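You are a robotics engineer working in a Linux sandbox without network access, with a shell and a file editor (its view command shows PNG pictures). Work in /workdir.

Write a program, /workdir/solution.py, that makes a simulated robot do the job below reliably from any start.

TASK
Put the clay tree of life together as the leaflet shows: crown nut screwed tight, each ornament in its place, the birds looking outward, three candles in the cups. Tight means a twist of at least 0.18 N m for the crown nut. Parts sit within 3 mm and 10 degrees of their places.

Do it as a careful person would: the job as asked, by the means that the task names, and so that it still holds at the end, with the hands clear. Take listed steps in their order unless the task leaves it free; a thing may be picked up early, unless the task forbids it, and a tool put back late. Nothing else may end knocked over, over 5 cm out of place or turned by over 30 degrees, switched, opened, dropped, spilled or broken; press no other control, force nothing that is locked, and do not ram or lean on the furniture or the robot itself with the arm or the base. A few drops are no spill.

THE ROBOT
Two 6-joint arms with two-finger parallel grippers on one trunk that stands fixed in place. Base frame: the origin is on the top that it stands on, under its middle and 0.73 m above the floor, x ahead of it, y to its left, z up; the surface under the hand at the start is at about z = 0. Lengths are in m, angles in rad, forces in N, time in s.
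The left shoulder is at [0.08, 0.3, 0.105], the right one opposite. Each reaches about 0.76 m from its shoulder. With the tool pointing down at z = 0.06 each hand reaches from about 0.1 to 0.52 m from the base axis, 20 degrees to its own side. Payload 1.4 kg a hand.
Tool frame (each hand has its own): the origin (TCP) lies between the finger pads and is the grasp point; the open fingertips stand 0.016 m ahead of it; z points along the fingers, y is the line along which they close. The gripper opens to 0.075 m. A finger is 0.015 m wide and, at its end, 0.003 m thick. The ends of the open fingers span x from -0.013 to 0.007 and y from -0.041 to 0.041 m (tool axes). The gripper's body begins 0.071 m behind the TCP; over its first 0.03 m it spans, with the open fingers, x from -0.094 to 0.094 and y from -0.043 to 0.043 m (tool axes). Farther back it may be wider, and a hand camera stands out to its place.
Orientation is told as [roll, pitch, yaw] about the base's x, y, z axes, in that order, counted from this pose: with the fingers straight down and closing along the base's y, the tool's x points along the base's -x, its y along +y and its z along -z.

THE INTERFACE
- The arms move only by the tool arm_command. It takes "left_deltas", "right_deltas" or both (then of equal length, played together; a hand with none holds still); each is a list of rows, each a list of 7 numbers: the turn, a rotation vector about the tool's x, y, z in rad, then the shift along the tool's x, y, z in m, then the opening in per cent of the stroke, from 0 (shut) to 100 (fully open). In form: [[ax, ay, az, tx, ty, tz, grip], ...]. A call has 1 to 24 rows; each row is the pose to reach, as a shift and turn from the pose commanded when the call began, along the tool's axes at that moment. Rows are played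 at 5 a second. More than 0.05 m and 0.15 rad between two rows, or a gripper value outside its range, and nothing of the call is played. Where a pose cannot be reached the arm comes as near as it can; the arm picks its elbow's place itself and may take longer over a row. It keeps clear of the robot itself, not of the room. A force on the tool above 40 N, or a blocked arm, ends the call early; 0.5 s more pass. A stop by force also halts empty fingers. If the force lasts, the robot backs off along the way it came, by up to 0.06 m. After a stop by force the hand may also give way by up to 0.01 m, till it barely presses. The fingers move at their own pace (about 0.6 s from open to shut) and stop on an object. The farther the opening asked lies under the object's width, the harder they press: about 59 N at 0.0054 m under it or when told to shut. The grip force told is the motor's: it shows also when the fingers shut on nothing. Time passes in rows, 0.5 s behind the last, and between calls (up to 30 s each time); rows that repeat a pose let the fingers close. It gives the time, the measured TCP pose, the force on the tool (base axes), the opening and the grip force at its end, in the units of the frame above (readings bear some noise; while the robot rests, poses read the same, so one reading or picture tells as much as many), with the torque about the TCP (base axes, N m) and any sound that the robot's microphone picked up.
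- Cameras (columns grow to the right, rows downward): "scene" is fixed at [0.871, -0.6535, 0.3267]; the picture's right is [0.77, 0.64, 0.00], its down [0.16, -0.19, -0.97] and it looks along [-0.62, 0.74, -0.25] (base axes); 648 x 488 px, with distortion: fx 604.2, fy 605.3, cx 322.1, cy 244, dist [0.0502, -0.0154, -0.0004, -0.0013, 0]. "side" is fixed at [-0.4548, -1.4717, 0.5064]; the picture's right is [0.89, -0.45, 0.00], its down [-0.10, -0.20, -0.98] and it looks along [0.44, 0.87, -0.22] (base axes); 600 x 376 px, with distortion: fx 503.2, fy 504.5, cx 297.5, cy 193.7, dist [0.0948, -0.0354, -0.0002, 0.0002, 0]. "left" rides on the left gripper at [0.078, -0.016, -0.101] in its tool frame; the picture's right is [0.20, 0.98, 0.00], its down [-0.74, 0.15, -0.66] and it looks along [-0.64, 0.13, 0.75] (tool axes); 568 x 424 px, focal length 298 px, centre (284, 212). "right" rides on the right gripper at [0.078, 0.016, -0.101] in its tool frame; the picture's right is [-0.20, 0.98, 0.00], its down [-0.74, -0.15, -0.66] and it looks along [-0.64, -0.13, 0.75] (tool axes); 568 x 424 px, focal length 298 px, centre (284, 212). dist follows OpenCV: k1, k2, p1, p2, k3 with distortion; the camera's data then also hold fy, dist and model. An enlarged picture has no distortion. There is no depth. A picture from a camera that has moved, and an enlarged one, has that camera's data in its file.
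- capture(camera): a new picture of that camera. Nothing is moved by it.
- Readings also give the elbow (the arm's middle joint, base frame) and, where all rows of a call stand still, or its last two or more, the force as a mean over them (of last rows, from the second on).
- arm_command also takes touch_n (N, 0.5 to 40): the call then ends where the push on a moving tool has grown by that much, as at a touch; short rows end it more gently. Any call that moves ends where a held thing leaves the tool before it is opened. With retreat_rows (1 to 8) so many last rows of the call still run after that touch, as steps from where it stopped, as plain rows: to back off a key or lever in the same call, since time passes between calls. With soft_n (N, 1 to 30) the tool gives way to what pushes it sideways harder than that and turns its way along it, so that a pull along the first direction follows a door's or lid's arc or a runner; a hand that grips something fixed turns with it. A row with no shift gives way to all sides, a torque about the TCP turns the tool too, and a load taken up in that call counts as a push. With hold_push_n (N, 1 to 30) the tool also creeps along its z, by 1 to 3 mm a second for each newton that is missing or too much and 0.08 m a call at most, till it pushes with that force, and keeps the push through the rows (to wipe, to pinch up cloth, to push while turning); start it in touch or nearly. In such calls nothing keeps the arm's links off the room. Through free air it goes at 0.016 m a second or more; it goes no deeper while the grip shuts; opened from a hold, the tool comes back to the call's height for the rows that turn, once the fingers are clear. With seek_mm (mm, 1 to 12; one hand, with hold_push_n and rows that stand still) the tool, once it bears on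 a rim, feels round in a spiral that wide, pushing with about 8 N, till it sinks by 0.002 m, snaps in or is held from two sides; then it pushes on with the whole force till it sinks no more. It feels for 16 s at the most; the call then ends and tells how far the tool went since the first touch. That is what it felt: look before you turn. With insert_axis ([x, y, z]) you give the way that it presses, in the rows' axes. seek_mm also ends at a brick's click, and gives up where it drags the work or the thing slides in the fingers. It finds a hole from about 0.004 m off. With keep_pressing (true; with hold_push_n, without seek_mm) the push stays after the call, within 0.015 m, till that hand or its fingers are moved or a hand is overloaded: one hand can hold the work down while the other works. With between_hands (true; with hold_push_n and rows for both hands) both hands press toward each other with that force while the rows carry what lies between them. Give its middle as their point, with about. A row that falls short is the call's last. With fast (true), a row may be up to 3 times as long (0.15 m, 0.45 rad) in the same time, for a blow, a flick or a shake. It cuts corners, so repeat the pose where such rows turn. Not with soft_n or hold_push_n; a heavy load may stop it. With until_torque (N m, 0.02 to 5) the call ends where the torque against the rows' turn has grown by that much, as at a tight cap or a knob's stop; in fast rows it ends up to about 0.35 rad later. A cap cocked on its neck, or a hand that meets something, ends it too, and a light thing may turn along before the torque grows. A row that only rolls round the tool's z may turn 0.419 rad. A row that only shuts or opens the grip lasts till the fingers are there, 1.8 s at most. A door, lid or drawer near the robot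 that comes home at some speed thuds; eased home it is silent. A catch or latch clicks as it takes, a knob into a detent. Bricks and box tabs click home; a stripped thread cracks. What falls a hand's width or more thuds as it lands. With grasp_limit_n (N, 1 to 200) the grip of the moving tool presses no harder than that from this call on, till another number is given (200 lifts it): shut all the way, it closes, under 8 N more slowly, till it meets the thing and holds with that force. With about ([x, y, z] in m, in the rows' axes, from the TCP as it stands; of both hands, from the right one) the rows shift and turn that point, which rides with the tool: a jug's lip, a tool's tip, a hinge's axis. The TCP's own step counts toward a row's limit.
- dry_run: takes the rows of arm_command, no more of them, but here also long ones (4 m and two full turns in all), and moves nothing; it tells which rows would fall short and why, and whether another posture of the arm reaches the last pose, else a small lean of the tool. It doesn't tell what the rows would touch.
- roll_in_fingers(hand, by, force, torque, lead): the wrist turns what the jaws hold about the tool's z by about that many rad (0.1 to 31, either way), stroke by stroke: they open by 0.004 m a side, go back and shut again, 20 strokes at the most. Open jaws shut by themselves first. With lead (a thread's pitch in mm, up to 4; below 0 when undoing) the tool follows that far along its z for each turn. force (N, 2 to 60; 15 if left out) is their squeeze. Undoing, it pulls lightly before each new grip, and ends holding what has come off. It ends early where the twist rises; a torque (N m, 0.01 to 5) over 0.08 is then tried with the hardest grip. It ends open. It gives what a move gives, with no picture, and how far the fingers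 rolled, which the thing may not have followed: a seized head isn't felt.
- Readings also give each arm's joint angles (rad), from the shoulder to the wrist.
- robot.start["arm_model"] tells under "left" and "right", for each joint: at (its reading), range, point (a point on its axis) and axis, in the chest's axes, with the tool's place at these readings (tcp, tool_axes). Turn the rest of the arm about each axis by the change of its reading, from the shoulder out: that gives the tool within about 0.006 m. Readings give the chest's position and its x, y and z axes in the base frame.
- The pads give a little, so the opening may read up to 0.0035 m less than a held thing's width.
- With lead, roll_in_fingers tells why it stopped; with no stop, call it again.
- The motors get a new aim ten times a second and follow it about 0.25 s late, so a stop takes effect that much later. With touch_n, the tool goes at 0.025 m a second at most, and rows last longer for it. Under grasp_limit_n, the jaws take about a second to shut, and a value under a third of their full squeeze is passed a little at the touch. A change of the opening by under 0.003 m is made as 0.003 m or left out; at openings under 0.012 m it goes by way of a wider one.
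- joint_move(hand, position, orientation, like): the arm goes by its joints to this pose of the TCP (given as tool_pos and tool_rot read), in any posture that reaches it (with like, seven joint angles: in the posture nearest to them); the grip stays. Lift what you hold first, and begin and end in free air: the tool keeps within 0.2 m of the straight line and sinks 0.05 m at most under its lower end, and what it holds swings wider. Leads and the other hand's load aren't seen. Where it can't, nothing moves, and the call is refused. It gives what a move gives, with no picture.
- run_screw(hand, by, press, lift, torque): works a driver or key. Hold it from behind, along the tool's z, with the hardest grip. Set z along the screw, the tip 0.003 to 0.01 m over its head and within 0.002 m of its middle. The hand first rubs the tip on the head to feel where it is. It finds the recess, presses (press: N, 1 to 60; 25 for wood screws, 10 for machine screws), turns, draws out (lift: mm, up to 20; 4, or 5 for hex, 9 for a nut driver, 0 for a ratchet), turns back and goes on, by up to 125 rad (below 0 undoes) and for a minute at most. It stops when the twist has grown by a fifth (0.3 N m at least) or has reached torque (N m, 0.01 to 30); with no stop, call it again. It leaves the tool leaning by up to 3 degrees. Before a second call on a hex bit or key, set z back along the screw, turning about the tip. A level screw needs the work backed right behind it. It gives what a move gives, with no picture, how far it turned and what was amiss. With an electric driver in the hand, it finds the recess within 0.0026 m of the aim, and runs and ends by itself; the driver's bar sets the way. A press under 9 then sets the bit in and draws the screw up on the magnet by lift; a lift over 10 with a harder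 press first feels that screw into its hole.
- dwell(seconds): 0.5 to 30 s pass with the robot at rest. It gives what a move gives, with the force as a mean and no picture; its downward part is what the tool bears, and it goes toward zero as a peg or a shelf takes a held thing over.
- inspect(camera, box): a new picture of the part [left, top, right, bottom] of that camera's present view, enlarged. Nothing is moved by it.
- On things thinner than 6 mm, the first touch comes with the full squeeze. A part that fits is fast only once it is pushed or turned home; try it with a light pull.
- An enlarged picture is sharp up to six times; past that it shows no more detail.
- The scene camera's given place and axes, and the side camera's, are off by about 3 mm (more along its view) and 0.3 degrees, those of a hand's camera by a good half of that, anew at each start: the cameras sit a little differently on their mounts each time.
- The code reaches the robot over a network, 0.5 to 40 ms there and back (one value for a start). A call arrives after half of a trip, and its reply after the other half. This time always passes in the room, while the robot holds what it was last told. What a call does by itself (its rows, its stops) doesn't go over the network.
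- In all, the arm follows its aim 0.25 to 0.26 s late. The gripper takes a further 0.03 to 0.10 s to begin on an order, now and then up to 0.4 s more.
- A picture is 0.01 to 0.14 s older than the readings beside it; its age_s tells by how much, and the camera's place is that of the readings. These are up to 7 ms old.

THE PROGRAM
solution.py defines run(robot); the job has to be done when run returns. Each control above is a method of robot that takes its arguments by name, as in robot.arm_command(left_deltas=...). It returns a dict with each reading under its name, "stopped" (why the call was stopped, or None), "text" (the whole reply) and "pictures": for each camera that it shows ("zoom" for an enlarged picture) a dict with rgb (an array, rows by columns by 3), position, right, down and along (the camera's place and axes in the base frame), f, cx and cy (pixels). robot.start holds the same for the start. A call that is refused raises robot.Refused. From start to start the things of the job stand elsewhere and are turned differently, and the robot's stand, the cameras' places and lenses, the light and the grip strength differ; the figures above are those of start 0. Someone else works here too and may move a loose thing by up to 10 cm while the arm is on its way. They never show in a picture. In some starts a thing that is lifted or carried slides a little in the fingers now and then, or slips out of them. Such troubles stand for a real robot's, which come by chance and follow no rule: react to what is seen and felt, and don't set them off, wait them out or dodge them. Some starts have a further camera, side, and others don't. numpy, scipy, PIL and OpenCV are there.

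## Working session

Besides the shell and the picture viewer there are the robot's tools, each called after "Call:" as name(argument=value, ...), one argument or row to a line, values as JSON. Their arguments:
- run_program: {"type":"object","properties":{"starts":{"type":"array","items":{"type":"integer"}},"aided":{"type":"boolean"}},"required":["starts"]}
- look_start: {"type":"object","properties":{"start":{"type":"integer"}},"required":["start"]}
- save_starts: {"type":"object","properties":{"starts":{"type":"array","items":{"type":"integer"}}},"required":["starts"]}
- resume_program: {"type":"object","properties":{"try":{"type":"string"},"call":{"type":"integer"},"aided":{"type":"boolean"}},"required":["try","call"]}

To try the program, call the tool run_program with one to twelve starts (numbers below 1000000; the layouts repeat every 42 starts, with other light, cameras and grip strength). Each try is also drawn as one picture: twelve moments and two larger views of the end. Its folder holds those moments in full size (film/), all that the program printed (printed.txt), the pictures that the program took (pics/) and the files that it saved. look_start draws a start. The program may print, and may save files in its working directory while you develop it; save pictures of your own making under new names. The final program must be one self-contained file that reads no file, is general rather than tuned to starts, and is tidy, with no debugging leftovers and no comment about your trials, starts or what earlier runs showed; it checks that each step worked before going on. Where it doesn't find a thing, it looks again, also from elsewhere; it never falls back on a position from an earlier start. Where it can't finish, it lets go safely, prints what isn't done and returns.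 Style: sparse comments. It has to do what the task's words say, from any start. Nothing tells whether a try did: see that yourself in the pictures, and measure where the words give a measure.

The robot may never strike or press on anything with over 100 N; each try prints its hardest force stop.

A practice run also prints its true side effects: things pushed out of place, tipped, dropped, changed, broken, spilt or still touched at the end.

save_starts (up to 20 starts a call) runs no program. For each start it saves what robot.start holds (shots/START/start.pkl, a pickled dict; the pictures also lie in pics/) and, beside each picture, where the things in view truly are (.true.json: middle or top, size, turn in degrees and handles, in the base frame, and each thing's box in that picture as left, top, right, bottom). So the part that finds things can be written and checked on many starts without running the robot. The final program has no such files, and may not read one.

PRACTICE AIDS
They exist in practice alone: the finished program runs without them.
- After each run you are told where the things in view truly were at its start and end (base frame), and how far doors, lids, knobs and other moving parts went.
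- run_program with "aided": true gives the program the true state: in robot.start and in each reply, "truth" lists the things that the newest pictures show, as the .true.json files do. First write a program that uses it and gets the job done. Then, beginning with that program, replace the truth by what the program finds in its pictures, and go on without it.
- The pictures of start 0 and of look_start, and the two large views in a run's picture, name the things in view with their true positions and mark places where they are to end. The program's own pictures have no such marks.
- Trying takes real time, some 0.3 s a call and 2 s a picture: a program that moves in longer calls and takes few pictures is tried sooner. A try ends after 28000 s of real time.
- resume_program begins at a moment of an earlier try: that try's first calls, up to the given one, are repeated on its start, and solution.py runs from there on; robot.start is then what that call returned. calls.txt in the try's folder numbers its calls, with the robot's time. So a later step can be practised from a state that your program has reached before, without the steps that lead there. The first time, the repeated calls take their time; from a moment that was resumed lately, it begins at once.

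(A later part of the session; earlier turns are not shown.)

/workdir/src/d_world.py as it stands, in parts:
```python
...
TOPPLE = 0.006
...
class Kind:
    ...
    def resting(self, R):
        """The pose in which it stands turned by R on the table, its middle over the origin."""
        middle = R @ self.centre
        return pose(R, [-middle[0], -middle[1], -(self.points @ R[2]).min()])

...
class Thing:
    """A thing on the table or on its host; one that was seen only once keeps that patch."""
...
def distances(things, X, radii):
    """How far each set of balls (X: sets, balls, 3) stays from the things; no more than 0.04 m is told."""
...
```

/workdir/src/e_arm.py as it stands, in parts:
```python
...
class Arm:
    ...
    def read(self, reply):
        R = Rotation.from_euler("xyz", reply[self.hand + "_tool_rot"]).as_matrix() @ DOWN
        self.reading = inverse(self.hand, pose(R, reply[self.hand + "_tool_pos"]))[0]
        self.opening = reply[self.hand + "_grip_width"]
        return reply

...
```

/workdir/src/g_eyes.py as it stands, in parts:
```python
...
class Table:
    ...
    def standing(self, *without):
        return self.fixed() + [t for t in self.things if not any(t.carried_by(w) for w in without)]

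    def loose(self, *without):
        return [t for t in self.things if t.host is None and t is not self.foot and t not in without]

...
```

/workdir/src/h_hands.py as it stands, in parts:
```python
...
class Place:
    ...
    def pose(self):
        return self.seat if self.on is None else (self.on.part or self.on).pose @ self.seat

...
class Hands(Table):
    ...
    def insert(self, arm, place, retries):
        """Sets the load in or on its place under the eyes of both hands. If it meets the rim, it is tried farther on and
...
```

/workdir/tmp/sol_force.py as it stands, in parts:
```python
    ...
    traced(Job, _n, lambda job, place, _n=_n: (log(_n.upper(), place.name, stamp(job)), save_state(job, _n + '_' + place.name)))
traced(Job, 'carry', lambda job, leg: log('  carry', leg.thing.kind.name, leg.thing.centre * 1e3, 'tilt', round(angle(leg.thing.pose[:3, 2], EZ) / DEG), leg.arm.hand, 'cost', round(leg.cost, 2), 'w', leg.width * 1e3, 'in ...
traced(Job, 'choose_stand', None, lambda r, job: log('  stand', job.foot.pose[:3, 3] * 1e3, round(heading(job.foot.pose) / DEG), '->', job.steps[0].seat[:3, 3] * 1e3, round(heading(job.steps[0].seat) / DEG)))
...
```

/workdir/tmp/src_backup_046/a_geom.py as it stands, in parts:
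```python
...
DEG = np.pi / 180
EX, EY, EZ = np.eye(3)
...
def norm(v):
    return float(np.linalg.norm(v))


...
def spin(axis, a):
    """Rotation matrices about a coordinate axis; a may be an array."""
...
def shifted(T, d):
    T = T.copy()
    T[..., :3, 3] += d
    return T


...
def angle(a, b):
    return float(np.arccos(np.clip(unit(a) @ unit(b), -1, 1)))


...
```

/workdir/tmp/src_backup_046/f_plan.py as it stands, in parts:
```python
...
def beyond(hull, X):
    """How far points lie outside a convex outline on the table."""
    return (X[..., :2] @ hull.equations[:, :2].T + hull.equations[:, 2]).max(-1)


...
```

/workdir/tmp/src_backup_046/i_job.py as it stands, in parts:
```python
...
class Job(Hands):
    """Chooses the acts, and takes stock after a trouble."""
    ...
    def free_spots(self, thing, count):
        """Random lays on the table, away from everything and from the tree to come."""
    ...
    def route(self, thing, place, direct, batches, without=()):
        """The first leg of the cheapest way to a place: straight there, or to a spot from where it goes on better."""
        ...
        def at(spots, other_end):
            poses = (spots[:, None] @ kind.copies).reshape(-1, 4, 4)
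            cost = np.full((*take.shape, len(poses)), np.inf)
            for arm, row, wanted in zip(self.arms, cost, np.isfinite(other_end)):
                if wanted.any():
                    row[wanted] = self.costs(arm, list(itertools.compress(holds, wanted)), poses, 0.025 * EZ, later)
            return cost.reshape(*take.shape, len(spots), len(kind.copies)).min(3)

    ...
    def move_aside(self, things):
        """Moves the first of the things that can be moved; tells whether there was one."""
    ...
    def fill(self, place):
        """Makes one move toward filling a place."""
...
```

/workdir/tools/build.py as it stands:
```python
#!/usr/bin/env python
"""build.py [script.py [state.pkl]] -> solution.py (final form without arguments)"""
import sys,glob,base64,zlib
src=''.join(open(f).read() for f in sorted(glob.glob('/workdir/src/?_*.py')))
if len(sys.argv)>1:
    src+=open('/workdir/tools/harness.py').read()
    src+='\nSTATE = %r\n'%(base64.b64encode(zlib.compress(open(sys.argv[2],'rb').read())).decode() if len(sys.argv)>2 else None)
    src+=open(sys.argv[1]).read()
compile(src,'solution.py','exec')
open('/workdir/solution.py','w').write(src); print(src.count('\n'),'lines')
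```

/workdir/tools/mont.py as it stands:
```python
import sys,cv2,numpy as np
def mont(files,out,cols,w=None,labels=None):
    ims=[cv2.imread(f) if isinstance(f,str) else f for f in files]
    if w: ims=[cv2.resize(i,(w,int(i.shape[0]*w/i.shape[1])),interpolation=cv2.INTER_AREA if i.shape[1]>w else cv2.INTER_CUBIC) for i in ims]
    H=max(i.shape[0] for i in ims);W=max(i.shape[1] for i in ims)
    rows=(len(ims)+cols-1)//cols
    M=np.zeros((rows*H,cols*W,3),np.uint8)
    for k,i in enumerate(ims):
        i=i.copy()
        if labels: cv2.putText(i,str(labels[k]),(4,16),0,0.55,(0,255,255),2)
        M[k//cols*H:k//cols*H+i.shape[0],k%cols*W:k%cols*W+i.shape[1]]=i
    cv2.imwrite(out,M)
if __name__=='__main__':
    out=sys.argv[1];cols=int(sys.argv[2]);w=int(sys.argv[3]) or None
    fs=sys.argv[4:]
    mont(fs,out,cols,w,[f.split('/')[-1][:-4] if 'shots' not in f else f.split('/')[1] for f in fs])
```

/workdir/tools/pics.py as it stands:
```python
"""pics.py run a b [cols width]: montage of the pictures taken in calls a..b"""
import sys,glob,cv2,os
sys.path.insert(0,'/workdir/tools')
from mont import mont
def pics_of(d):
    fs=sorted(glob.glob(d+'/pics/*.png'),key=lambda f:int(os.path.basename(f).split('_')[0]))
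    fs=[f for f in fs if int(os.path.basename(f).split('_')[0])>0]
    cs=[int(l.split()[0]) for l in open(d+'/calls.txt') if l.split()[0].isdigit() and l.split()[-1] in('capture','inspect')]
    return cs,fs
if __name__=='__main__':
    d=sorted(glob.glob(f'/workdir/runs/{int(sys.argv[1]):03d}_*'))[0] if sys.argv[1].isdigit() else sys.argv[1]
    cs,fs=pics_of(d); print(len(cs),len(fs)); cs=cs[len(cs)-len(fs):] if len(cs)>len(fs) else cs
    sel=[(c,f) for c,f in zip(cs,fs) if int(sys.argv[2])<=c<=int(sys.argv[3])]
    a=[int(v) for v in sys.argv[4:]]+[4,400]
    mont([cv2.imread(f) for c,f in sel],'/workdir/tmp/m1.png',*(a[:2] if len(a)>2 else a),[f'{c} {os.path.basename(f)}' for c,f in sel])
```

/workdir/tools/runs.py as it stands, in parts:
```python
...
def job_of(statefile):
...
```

```bash
cd /workdir; ls runs/049_start1465/*.pkl | sed -n 1,60p | xargs -n1 basename | tr '\n' ' '; cat > tmp/t60.py <<'EOF'
exec(open('tools/dev.py').read()); exec(open('tools/runs.py').read())
import time
job=job_of(sys.argv[1]); place=job.named['front right pomegranate']
parts=[t for t in job.things if t.kind is place.kind and t.host is None]; ghost=Thing(place.kind,place.pose); others=job.loose(*parts)
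for t in job.things: print(t.kind.name,(t.centre*1e3).round(), round(angle(t.pose[:3,2],EZ)/DEG), t.host and t.host.kind.name)
for k in range(3):
    t0=time.time(); print('base',[round(job.route(t,place,True,4).cost,2) for t in parts], round(time.time()-t0))
near = sorted(others, key=lambda t: min(norm(t.centre - u.centre) for u in parts + [ghost]) - t.kind.radius)
for t in near[:8]:
    job.rng=np.random.default_rng(1); c=[round(job.route(p,place,True,2,[t]).cost,2) for p in parts]
    print(t.kind.name,(t.centre*1e3).round(),c)
job.rng=np.random.default_rng(1); print('none',[round(job.route(p,place,True,2).cost,2) for p in parts])
lb=near[0]
for k in range(4):
    print(len(job.free_spots(lb,40)[0]), job.route(lb,job.named[lb.kind.name],False,3).cost)
EOF
python tmp/t60.py $(ls runs/049_start1465/state_0[56]*fill* | head -1)
```

```text
state_0002_begin_foot.pkl state_0127_fill_foot.pkl state_0127_stand_foot_foot.pkl state_0139_recover_foot.pkl state_0148_fill_foot.pkl state_0148_stand_foot_foot.pkl state_0171_fill_foot.pkl state_0171_stand_foot_foot.pkl state_0191_stand_foot_foot.pkl state_0213_fill_front_left_pomegranate.pkl state_0213_stand_foot_foot.pkl state_0241_fill_front_right_pomegranate.pkl state_0270_fill_front_right_pomegranate.pkl state_0293_fill_front_right_pomegranate.pkl state_0304_recover_front_right_pomegranate.pkl state_0317_fill_front_right_pomegranate.pkl state_0328_recover_front_right_pomegranate.pkl state_0337_fill_front_right_pomegranate.pkl state_0361_fill_front_right_pomegranate.pkl state_0384_fill_front_right_pomegranate.pkl state_0408_fill_front_right_pomegranate.pkl state_0412_recover_front_right_pomegranate.pkl state_0481_fill_front_right_pomegranate.pkl state_0506_fill_front_right_pomegranate.pkl state_0529_fill_front_right_pomegranate.pkl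 state_0548_fill_front_right_pomegranate.pkl state_0567_fill_front_right_pomegranate.pkl state_0586_fill_front_right_pomegranate.pkl state_0604_fill_front_right_pomegranate.pkl state_0622_fill_front_right_pomegranate.pkl state_0638_fill_front_right_pomegranate.pkl state_0656_fill_front_right_pomegranate.pkl state_0672_fill_front_right_pomegranate.pkl state_0692_fill_front_right_pomegranate.pkl state_0711_fill_front_right_pomegranate.pkl state_0735_fill_front_right_pomegranate.pkl state_0755_fill_front_right_pomegranate.pkl state_0774_fill_front_right_pomegranate.pkl state_0793_fill_front_right_pomegranate.pkl state_0811_fill_front_right_pomegranate.pkl state_0827_fill_front_right_pomegranate.pkl state_0845_fill_front_right_pomegranate.pkl state_0863_fill_front_right_pomegranate.pkl state_0880_fill_front_right_pomegranate.pkl state_0905_fill_front_right_pomegranate.pkl state_0926_fill_front_right_pomegranate.pkl state_0944_fill_front_right_pomegranate.pkl state_0967_fill_front_right_pomegranate.pkl state_0970_recover_front_right_pomegranate.pkl state_0985_fill_front_right_pomegranate.pkl state_1008_fill_front_right_pomegranate.pkl state_1027_fill_front_right_pomegranate.pkl state_1041_recover_front_right_pomegranate.pkl state_1061_fill_front_right_pomegranate.pkl state_1086_fill_front_right_pomegranate.pkl state_1111_fill_front_right_pomegranate.pkl state_1152_fill_back_left_cactus.pkl state_1186_fill_back_right_cactus.pkl state_1216_fill_long_bough.pkl state_1254_fill_pink_flower.pkl foot [ 371. -144.   74.] 0 None
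candle [ 152. -223.    9.] 90 None
long bough [483.  33.  31.] 0 None
cactus [330. 233.  27.] 0 None
pomegranate [425.  42.  21.] 146 None
pomegranate [341. -99.  44.] 0 foot
short bough [ 436. -433.   21.] 0 None
candle [ 198. -324.   34.] 0 None
candle [ 130. -469.   34.] 0 None
bead [ 391. -323.   18.] 0 None
orange flower [113.  96.  18.] 0 None
yellow bird [184. 177.   7.] 90 None
teal bird [173.   5.   7.] 90 None
pink flower [200.  87.  11.] 59 None
crown nut [ 239. -624.   17.] 0 None
cactus [ 250. -236.   13.] 91 None
base [np.float64(12.44)] 11
base [np.float64(11.8)] 11
base [np.float64(14.48)] 10
long bough [483.  33.  31.] [np.float64(8.0)]
cactus [ 250. -236.   13.] [np.float64(15.01)]
candle [ 152. -223.    9.] [np.float64(15.01)]
bead [ 391. -323.   18.] [np.float64(15.01)]
candle [ 198. -324.   34.] [np.float64(15.01)]
cactus [330. 233.  27.] [np.float64(15.01)]
teal bird [173.   5.   7.] [np.float64(12.59)]
pink flower [200.  87.  11.] [np.float64(15.01)]
none [np.float64(15.01)]
0 inf
0 inf
0 inf
0 inf
```

```bash
cd /workdir; cp -r src tmp/src_backup_049; grep -n "rng" src/*.py | cut -c1-150 | head -30; cat > tmp/e50.py <<'EOF'
import sys; sys.path.insert(0,'tools'); from ed import sub
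sub('d','''    Lays are the poses in which it may be set down, each with the pose that it then sinks to and how unwelcome it is."""''',
'''    Lays are the poses in which it may be set down, each with the pose that it then sinks to and how unwelcome it is;
    halfway lays serve to right it by stages when it is upside down."""''')
sub('d','''        self.attitudes = [''','''        self.halfway = [(shifted(lean, TOPPLE * EZ), lean, 2 + tilt / 60) for tilt in leans
                        for lean in [self.resting(spin(0, tilt * DEG))] if max(rest % 180 for rest in rests) < tilt < 180]
        self.attitudes = [''')
sub('i','''        lays, rests, laid = map(np.array, zip(*kind.lays, (same, same, 6.5)))
''','''        halfway = [lay for lay in kind.halfway if lay[0][2, 2] > same[2, 2] + 0.15]
        lays, rests, laid = map(np.array, zip(*kind.lays, *halfway, (same, same, 6.5)))
''')
sub('i','''        free = (distances(self.standing(thing) + ghosts, X, 0.0) > 0.032) & (beyond(self.yard, X).max(1) < 0.01)
        free = np.flatnonzero(free)[:count]
        crowd = 0.04 - distances(self.loose(thing), at[free, None], 0.05)
        return spots[free], rests[free], laid[pick[free]] + 15 * crowd
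''','''        tight = np.maximum(0.032 - distances(self.standing(thing) + ghosts, X, 0.0), 0)
        free = np.flatnonzero((tight < 0.018) & (beyond(self.yard, X).max(1) < 0.01))
        free = free[np.argsort(tight[free], kind="stable")[:count]]
        crowd = 0.04 - distances(self.loose(thing), at[free, None], 0.05)
        return spots[free], rests[free], laid[pick[free]] + 15 * crowd + 200 * tight[free]
''')
sub('i','''        """Makes one move toward filling a place."""
''','''        """Makes one move toward filling a place."""
        def best(batches, without=()):
            legs = []
            for part in parts:
                self.rng = np.random.default_rng(seed)  # the same spots each time, so that the costs compare
                legs.append(self.route(part, place, True, batches, without))
            return min(legs, key=lambda leg: leg.cost)

''')
sub('i','''        others = self.loose(*parts)
''','''        others, seed = self.loose(*parts), self.rng.integers(10 ** 9)
''')
sub('i','''            leg = min((self.route(t, place, True, batches) for t in parts), key=lambda leg: leg.cost)
''','''            leg = best(batches)
''')
sub('i','''            if any(self.route(t, place, True, 2, without).cost < leg.cost - 2.5 for t in parts) and self.move_aside(without):
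''','''            if best(2, without).cost < leg.cost - 2.5 and self.move_aside(without):
''')
EOF
python tmp/e50.py
cat > tmp/t61.py <<'EOF'
exec(open('tools/dev.py').read()); exec(open('tools/runs.py').read())
import time
def tiltof(G): return round(angle(G[:3, 2], -EZ) / DEG)
def carry(job,leg): print('   carry', leg.thing.kind.name, leg.thing.centre * 1e3, 'tilt', round(angle(leg.thing.pose[:3, 2], EZ) / DEG), leg.arm.hand, 'cost', round(leg.cost, 2), 'w', leg.width * 1e3, 'in part', tiltof(leg.grasp), 'on table', tiltof(leg.thing.pose @ leg.grasp), '->', leg.end.name, leg.end.pose[:3, 3] * 1e3, 'tilt', round(angle(leg.end.pose[:3,2],EZ)/DEG),flush=True)
Job.carry=carry
for f in sys.argv[1:]:
    job=job_of(f); name=os.path.basename(f)[:-4].split('_fill_')[1].replace('_',' '); t0=time.time(); print(f)
    try: job.fill(job.named[name])
    except Trouble as e: print('   trouble',e)
    print('   ',round(time.time()-t0),'s')
EOF
(python tmp/t61.py runs/049_start1379/state_0{166,196,220,264}_fill*.pkl > tmp/o1.txt 2>&1 &) ; python tmp/t61.py runs/049_start1465/state_0{241,384,506,604,656,793}_fill*.pkl; cat tmp/o1.txt
```

```text
src/f_plan.py:87:def find_path(arm, goal, opening, things, doubts, rng):
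src/f_plan.py:115:        along = np.clip(rng.uniform(-0.4, 1.4, (count, 1)), 0, 1)
src/f_plan.py:116:        nodes = ends[0] + along * (ends[1] - ends[0]) + rng.normal(size=(count, 6)) * rng.uniform(0, spread, (count, 1))
src/f_plan.py:117:        nodes[:, 1] -= rng.uniform(0, 2 * spread + 0.2, count)
src/g_eyes.py:28:        self.rng = np.random.default_rng(1)
src/g_eyes.py:97:        path = find_path(arm, q, opening, self.standing(arm.load) + self.neighbour(arm), self.shades + [self.unseen], self.rng)
src/g_eyes.py:136:        rng, out = self.rng, target - BASE[arm.hand]
src/g_eyes.py:137:        slope = np.arcsin(rng.uniform(*np.sin(np.radians(steep)), count))
src/g_eyes.py:138:        R = spin(2, rng.normal(np.arctan2(out[1], out[0]), 1.2, count)) @ spin(1, np.pi / 2 + slope)
src/g_eyes.py:139:        R = R @ spin(2, rng.normal(np.pi / 2, 1.0, count))
src/g_eyes.py:140:        eyes = target - R[..., 2] * rng.uniform(near, far, (count, 1))
src/g_eyes.py:141:        Q, room = arm.solve(pose(R @ spin(0, -rng.uniform(0.2, 0.35, count)), eyes) @ inv(arm.lens))
src/g_eyes.py:310:            for k in self.rng.choice(len(X), 3, p=chance / chance.sum()):
src/h_hands.py:357:        return self.rng.uniform(0, 0.25 * min(self.failures, 6), count)
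src/i_job.py:58:        kind, rng, same = thing.kind, self.rng, thing.kind.resting(thing.pose[:3, :3])
src/i_job.py:60:        pick = rng.integers(len(lays), size=20 * count)
src/i_job.py:61:        at = rng.uniform([0.13, -0.5, 0], [0.48, 0.5, 0], (len(pick), 3))
src/i_job.py:62:        frames = pose(spin(2, rng.uniform(0, 2 * np.pi, len(pick))), at)
src/i_job.py:225:        for arm in sorted(self.arms * 2, key=lambda arm: self.rng.random())[:3]:
runs/049_start1465/state_0241_fill_front_right_pomegranate.pkl
   carry long bough [483.48  33.48  31.35] tilt 0 left cost 6.75 w 7.0 in part 30 on table 30 -> free spot [ 220.62 -181.87    0.  ] tilt 0
    133 s
runs/049_start1465/state_0384_fill_front_right_pomegranate.pkl
   carry long bough [483.48  33.48  31.35] tilt 0 left cost 6.98 w 7.0 in part 40 on table 40 -> free spot [ 246.58 -201.02    0.  ] tilt 0
    142 s
runs/049_start1465/state_0506_fill_front_right_pomegranate.pkl
   carry long bough [483.48  33.48  31.35] tilt 0 right cost 7.18 w 7.0 in part 30 on table 30 -> free spot [ 337.4  -302.07    0.  ] tilt 0
    40 s
runs/049_start1465/state_0604_fill_front_right_pomegranate.pkl
   carry long bough [483.48  33.48  31.35] tilt 0 left cost 5.19 w 7.0 in part 30 on table 30 -> free spot [ 225.67 -198.51    0.  ] tilt 0
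    49 s
runs/049_start1465/state_0656_fill_front_right_pomegranate.pkl
   carry long bough [483.48  33.48  31.35] tilt 0 right cost 6.18 w 7.0 in part 40 on table 40 -> free spot [ 415.41 -254.8     0.  ] tilt 0
    44 s
runs/049_start1465/state_0793_fill_front_right_pomegranate.pkl
   carry long bough [483.48  33.48  31.35] tilt 0 right cost 5.93 w 7.0 in part 30 on table 30 -> free spot [ 427.53 -250.55    0.  ] tilt 0
    41 s
runs/049_start1379/state_0166_fill_front_right_pomegranate.pkl
   carry pomegranate [201.26 444.56  22.06] tilt 180 left cost 21.33 w 28.0 in part 165 on table 15 -> free spot [ 182.69 -192.61   34.55] tilt 121
```

```bash
cd /workdir; sleep 200; cat tmp/o1.txt
```

```text
runs/049_start1379/state_0166_fill_front_right_pomegranate.pkl
   carry pomegranate [201.26 444.56  22.06] tilt 180 left cost 21.33 w 28.0 in part 165 on table 15 -> free spot [ 182.69 -192.61   34.55] tilt 121
    198 s
runs/049_start1379/state_0196_fill_front_right_pomegranate.pkl
   carry pomegranate [ 213.64 -247.69   22.12] tilt 179 right cost 18.06 w 28.0 in part 166 on table 14 -> free spot [172.63 -79.07  45.72] tilt 146
    263 s
runs/049_start1379/state_0220_fill_front_right_pomegranate.pkl
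   carry pomegranate [ 221.56 -259.04   22.08] tilt 180 right cost 17.83 w 28.0 in part 165 on table 14 -> free spot [172.24 -65.04  45.72] tilt 146
```

```bash
cd /workdir; python tools/build.py tmp/empty.py runs/049_start1379/state_0196_fill_front_right_pomegranate.pkl; wc solution.py; sed -n 194,199p runs/049_start1379/calls.txt | cut -c1-150; ls runs | tail -12
```

```text
2682 lines
  2682  17722 267904 solution.py
194 337.3 s arm_command
195 337.3 s capture
196 337.4 s inspect
197 372.7 s arm_command
198 373.6 s arm_command
199 377.9 s arm_command
046_start989
047_start1162
048_start1162
049_start1336
049_start1379
049_start1422
049_start1465
049_start1509
049_start1553
049_start1582
049_start1601
049_start1638
```

Call:
resume_program(
  try="049_start1379",
  call=196,
)

```text
start 1379: the program ran to its end; ended at 1361 s after 736 calls; force stops 0; side effects: none; picture: runs/050_start1379/film.png
truly, at the start (base frame, m): tree foot middle [0.307, 0.025, 0.075], turned -89.0 degrees; long bough middle [0.475, 0.262, 0.031], turned -95.0 degrees; trunk bead middle [0.459, -0.274, 0.018], turned -9.0 degrees; short bough middle [0.439, -0.109, 0.021], turned -166.0 degrees; clay cactus middle [0.135, 0.194, 0.026], turned -169.0 degrees; clay pomegranate middle [0.268, 0.424, 0.02], turned -46.0 degrees; clay flower middle [0.465, -0.015, 0.016], turned -59.0 degrees; clay bird middle [0.34, 0.454, 0.007], turned -121.0 degrees; clay bird middle [0.153, 0.317, 0.007], turned -143.0 degrees; clay flower middle [0.38, 0.209, 0.016], turned -171.0 degrees; clay cactus middle [0.4, 0.344, 0.026], turned 34.0 degrees; clay pomegranate middle [0.172, 0.336, 0.02], turned -19.0 degrees; purple candle middle [0.553, -0.252, 0.034], turned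 141.0 degrees; purple candle middle [0.185, 0.048, 0.034], turned -27.0 degrees; purple candle middle [0.174, -0.383, 0.034], turned 48.0 degrees; crown nut middle [0.2, -0.13, 0.017], turned -4.0 degrees
truly, at the end (base frame, m): tree foot middle [0.317, 0.013, 0.075], turned -116.0 degrees; long bough middle [0.317, 0.014, 0.081], turned 63.0 degrees; trunk bead middle [0.315, 0.014, 0.094], turned 23.0 degrees; short bough middle [0.317, 0.013, 0.133], turned 63.0 degrees; clay cactus middle [0.369, 0.027, 0.047], turned 169.0 degrees; clay pomegranate middle [0.264, -0.002, 0.041], turned 80.0 degrees; clay flower middle [0.276, -0.067, 0.085], turned -86.0 degrees; clay bird middle [0.338, 0.056, 0.163], turned 64.0 degrees; clay bird middle [0.295, -0.03, 0.163], turned -116.0 degrees; clay flower middle [0.358, 0.094, 0.085], turned 91.0 degrees; clay cactus middle [0.339, -0.037, 0.047], turned 4.0 degrees; clay pomegranate middle [0.295, 0.064, 0.041], turned 71.0 degrees; purple candle middle [0.378, 0.133, 0.122], turned 143.0 degrees; purple candle middle [0.316, 0.013, 0.19], turned -50.0 degrees; purple candle middle [0.255, -0.106, 0.122], turned 78.0 degrees; crown nut middle [0.317, 0.013, 0.155], turned -51.0 degrees
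The tree of life is put together.
[call 932 t 1361 real 2084] pics 290
```

```bash
cd /workdir; grep -n "carry\|!!" runs/050_start1379/log.txt | cut -c1-200 | sed -n 1,30p
```

```text
2:  carry pomegranate [ 213.6 -247.7   22.1] tilt 179 right cost 18.06 w 28.0 in part 166 on table 14 -> free spot [172.6 -79.1  45.7] [call 198 t 0 real 342]
19:  carry pomegranate [170.  -21.   13.1] tilt 68 right cost 1.99 w 28.0 in part 30 on table 38 -> front right pomegranate [266.1  -2.   21.6] [call 222 t 401 real 384]
50:  carry cactus [130.9 201.   27.1] tilt 0 left cost 1.08 w 24.5 in part 0 on table 0 -> back left cactus [345.8  72.6  21.6] [call 252 t 434 real 419]
80:  carry cactus [393.3 355.3  27.1] tilt 0 left cost 1.33 w 24.5 in part 10 on table 10 -> back right cactus [348.1   0.6  21.6] [call 282 t 469 real 458]
110:  carry long bough [466.3 273.4  31.4] tilt 0 left cost 2.57 w 7.0 in part 20 on table 20 -> long bough [306.   35.3  50.5] [call 311 t 504 real 500]
141:  carry pink flower [375.2 222.2  17.7] tilt 0 left cost 1.62 w 29.500000000000004 in part 20 on table 20 -> pink flower [302.9 125.2  69. ] [call 343 t 548 real 553]
171:  carry orange flower [464.7   0.7  17.7] tilt 0 right cost 0.97 w 29.500000000000004 in part 20 on table 20 -> orange flower [309.5 -55.8  69. ] [call 370 t 582 real 597]
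220:  carry bead [ 461.7 -258.9   18. ] tilt 0 right cost 1.39 w 34.0 in part 30 on table 30 -> bead [305.5  35.8  76.3] [call 416 t 631 real 667]
251:  carry short bough [438.8 -95.4  20.8] tilt 0 left cost 2.35 w 33.2 in part 40 on table 40 -> short bough [305.5  35.8 112.2] [call 450 t 671 real 717]
283:  carry crown nut [ 201.6 -121.7   17. ] tilt 0 left cost 0.79 w 30.0 in part 30 on table 30 -> crown nut [305.5  35.8 144. ] [call 483 t 712 real 783]
617:  carry teal bird [327.3 461.7   7.2] tilt 90 left cost 3.56 w 8.6 in part 83 on table 10 -> teal bird [336.6  70.7 138.7] [call 729 t 1086 real 1752]
647:  carry yellow bird [141.5 321.1   7.2] tilt 90 left cost 3.97 w 8.6 in part 69 on table 30 -> yellow bird [291.4 -22.9 138.7] [call 759 t 1126 real 1802]
701:  carry candle [183.9  56.3  34. ] tilt 0 right cost 0.86 w 18.000000000000004 in part 30 on table 30 -> top candle [317.2  23.1 156.3] [call 821 t 1219 real 1926]
735:  carry candle [ 558. -233.   34.] tilt 0 right cost 2.61 w 18.000000000000004 in part 50 on table 50 -> left candle [377.7 145.8  88.5] [call 851 t 1247 real 1963]
776:  carry candle [ 180.  -374.5   34. ] tilt 0 right cost 1.01 w 18.000000000000004 in part 20 on table 20 -> right candle [256.3 -97.4  88.5] [call 891 t 1289 real 2020]
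```

View /workdir/runs/050_start1379/film.png

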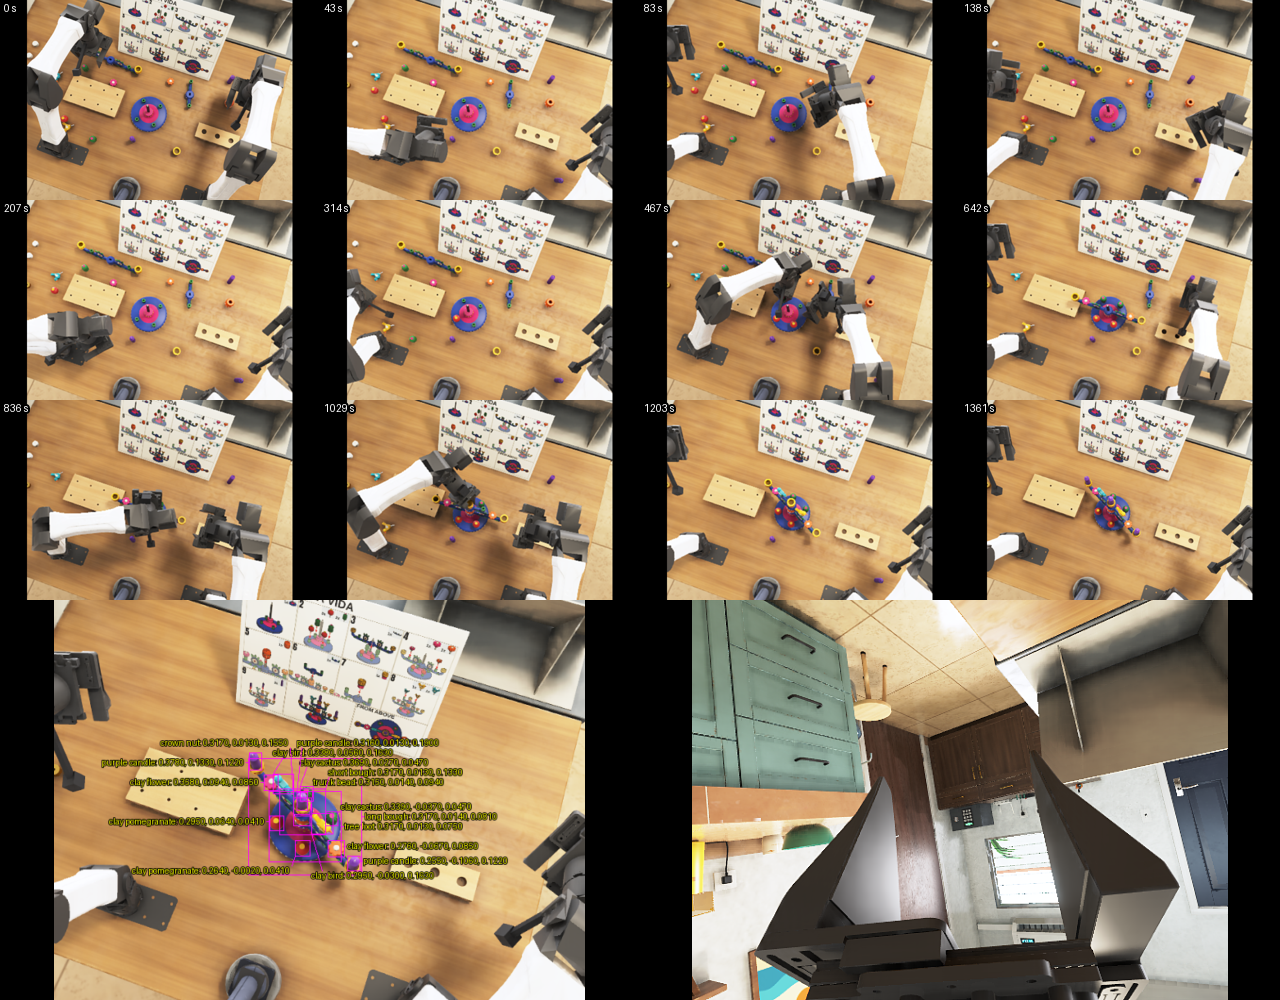

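```bash
cd /workdir; python tools/build.py; wc solution.py; awk 'length>140' solution.py | wc -l; grep -n "open(\|pickle\|truth\|imwrite\|print(" solution.py; python -m pyflakes solution.py 2>&1 | head; grep -n "#" solution.py | cut -c1-160; sed -n 1,40p solution.py; md5sum solution.py; cp solution.py tmp/final_051.py
```

```text
2560 lines
  2560  16599 131879 solution.py
0
1917:            print(f"the {thing.kind.name} is set down by feel")
2538:                print(f"{place.name}: {trouble}")
2552:        print("Not done: " + ", ".join(left) if left else "The tree of life is put together.")
python3.13: No module named pyflakes
25:# ---------------------------------------------------------------- geometry
118:# ---------------------------------------------------------------- arm kinematics
119:# Joints are counted alike for both arms: yaw, shoulder, elbow, wrist pitch, wrist side tilt, roll.
177:# ---------------------------------------------------------------- shapes
178:# A shape is a list of convex pieces of one colour each. Sizes are in mm; z runs up from a part's lowest point.
340:# ---------------------------------------------------------------- pictures
342:# Typical (red - green, green - blue) of each colour, as shares of the brightest channel.
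589:# ---------------------------------------------------------------- finding things
737:# ---------------------------------------------------------------- kinds of things
786:# A way to hold a part: the tool's pose in the part's frame, the width there, and how awkward it is.
984:# ---------------------------------------------------------------- arms
988:# What the readings hide: joint offsets, sag per N m, turn and shift of the camera, turn and shift of the base.
1190:# ---------------------------------------------------------------- planning
1326:# ---------------------------------------------------------------- moving about and looking
1494:    # ------------------------------------------------------------ the foot, and the arms' flaws
1577:    # ------------------------------------------------------------ searching
1725:# ---------------------------------------------------------------- taking, placing and turning
1929:    # ------------------------------------------------------------ on the tree
2187:# ---------------------------------------------------------------- the job
2338:                self.rng = np.random.default_rng(seed)  # the same spots each time, so that the costs compare
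2452:    # ------------------------------------------------------------ after a trouble
2502:    # ------------------------------------------------------------ the course of the work
import copy
import itertools
from collections import Counter, namedtuple
from contextlib import contextmanager, suppress

import cv2
import numpy as np
from numpy.linalg import inv
from scipy.linalg import block_diag
from scipy.ndimage import distance_transform_edt
from scipy.optimize import least_squares
from scipy.sparse.csgraph import dijkstra
from scipy.spatial import ConvexHull
from scipy.spatial.distance import cdist
from scipy.spatial.transform import Rotation

MM = 1e-3
DEG = np.pi / 180
EX, EY, EZ = np.eye(3)
CORNERS = np.array(list(itertools.product((-1, 1), repeat=3)))
DOWN = np.diag([-1.0, 1.0, -1.0])
HANDS = ("left", "right")


# ---------------------------------------------------------------- geometry

def unit(v):
    v = np.asarray(v, float)
    return v / np.maximum(np.linalg.norm(v, axis=-1, keepdims=True), 1e-12)


def norm(v):
    return float(np.linalg.norm(v))


def wrap(a):
    return (a + np.pi) % (2 * np.pi) - np.pi


def turn(v):
3873cd89bd01d443cd93348c040bcc67  solution.py
```

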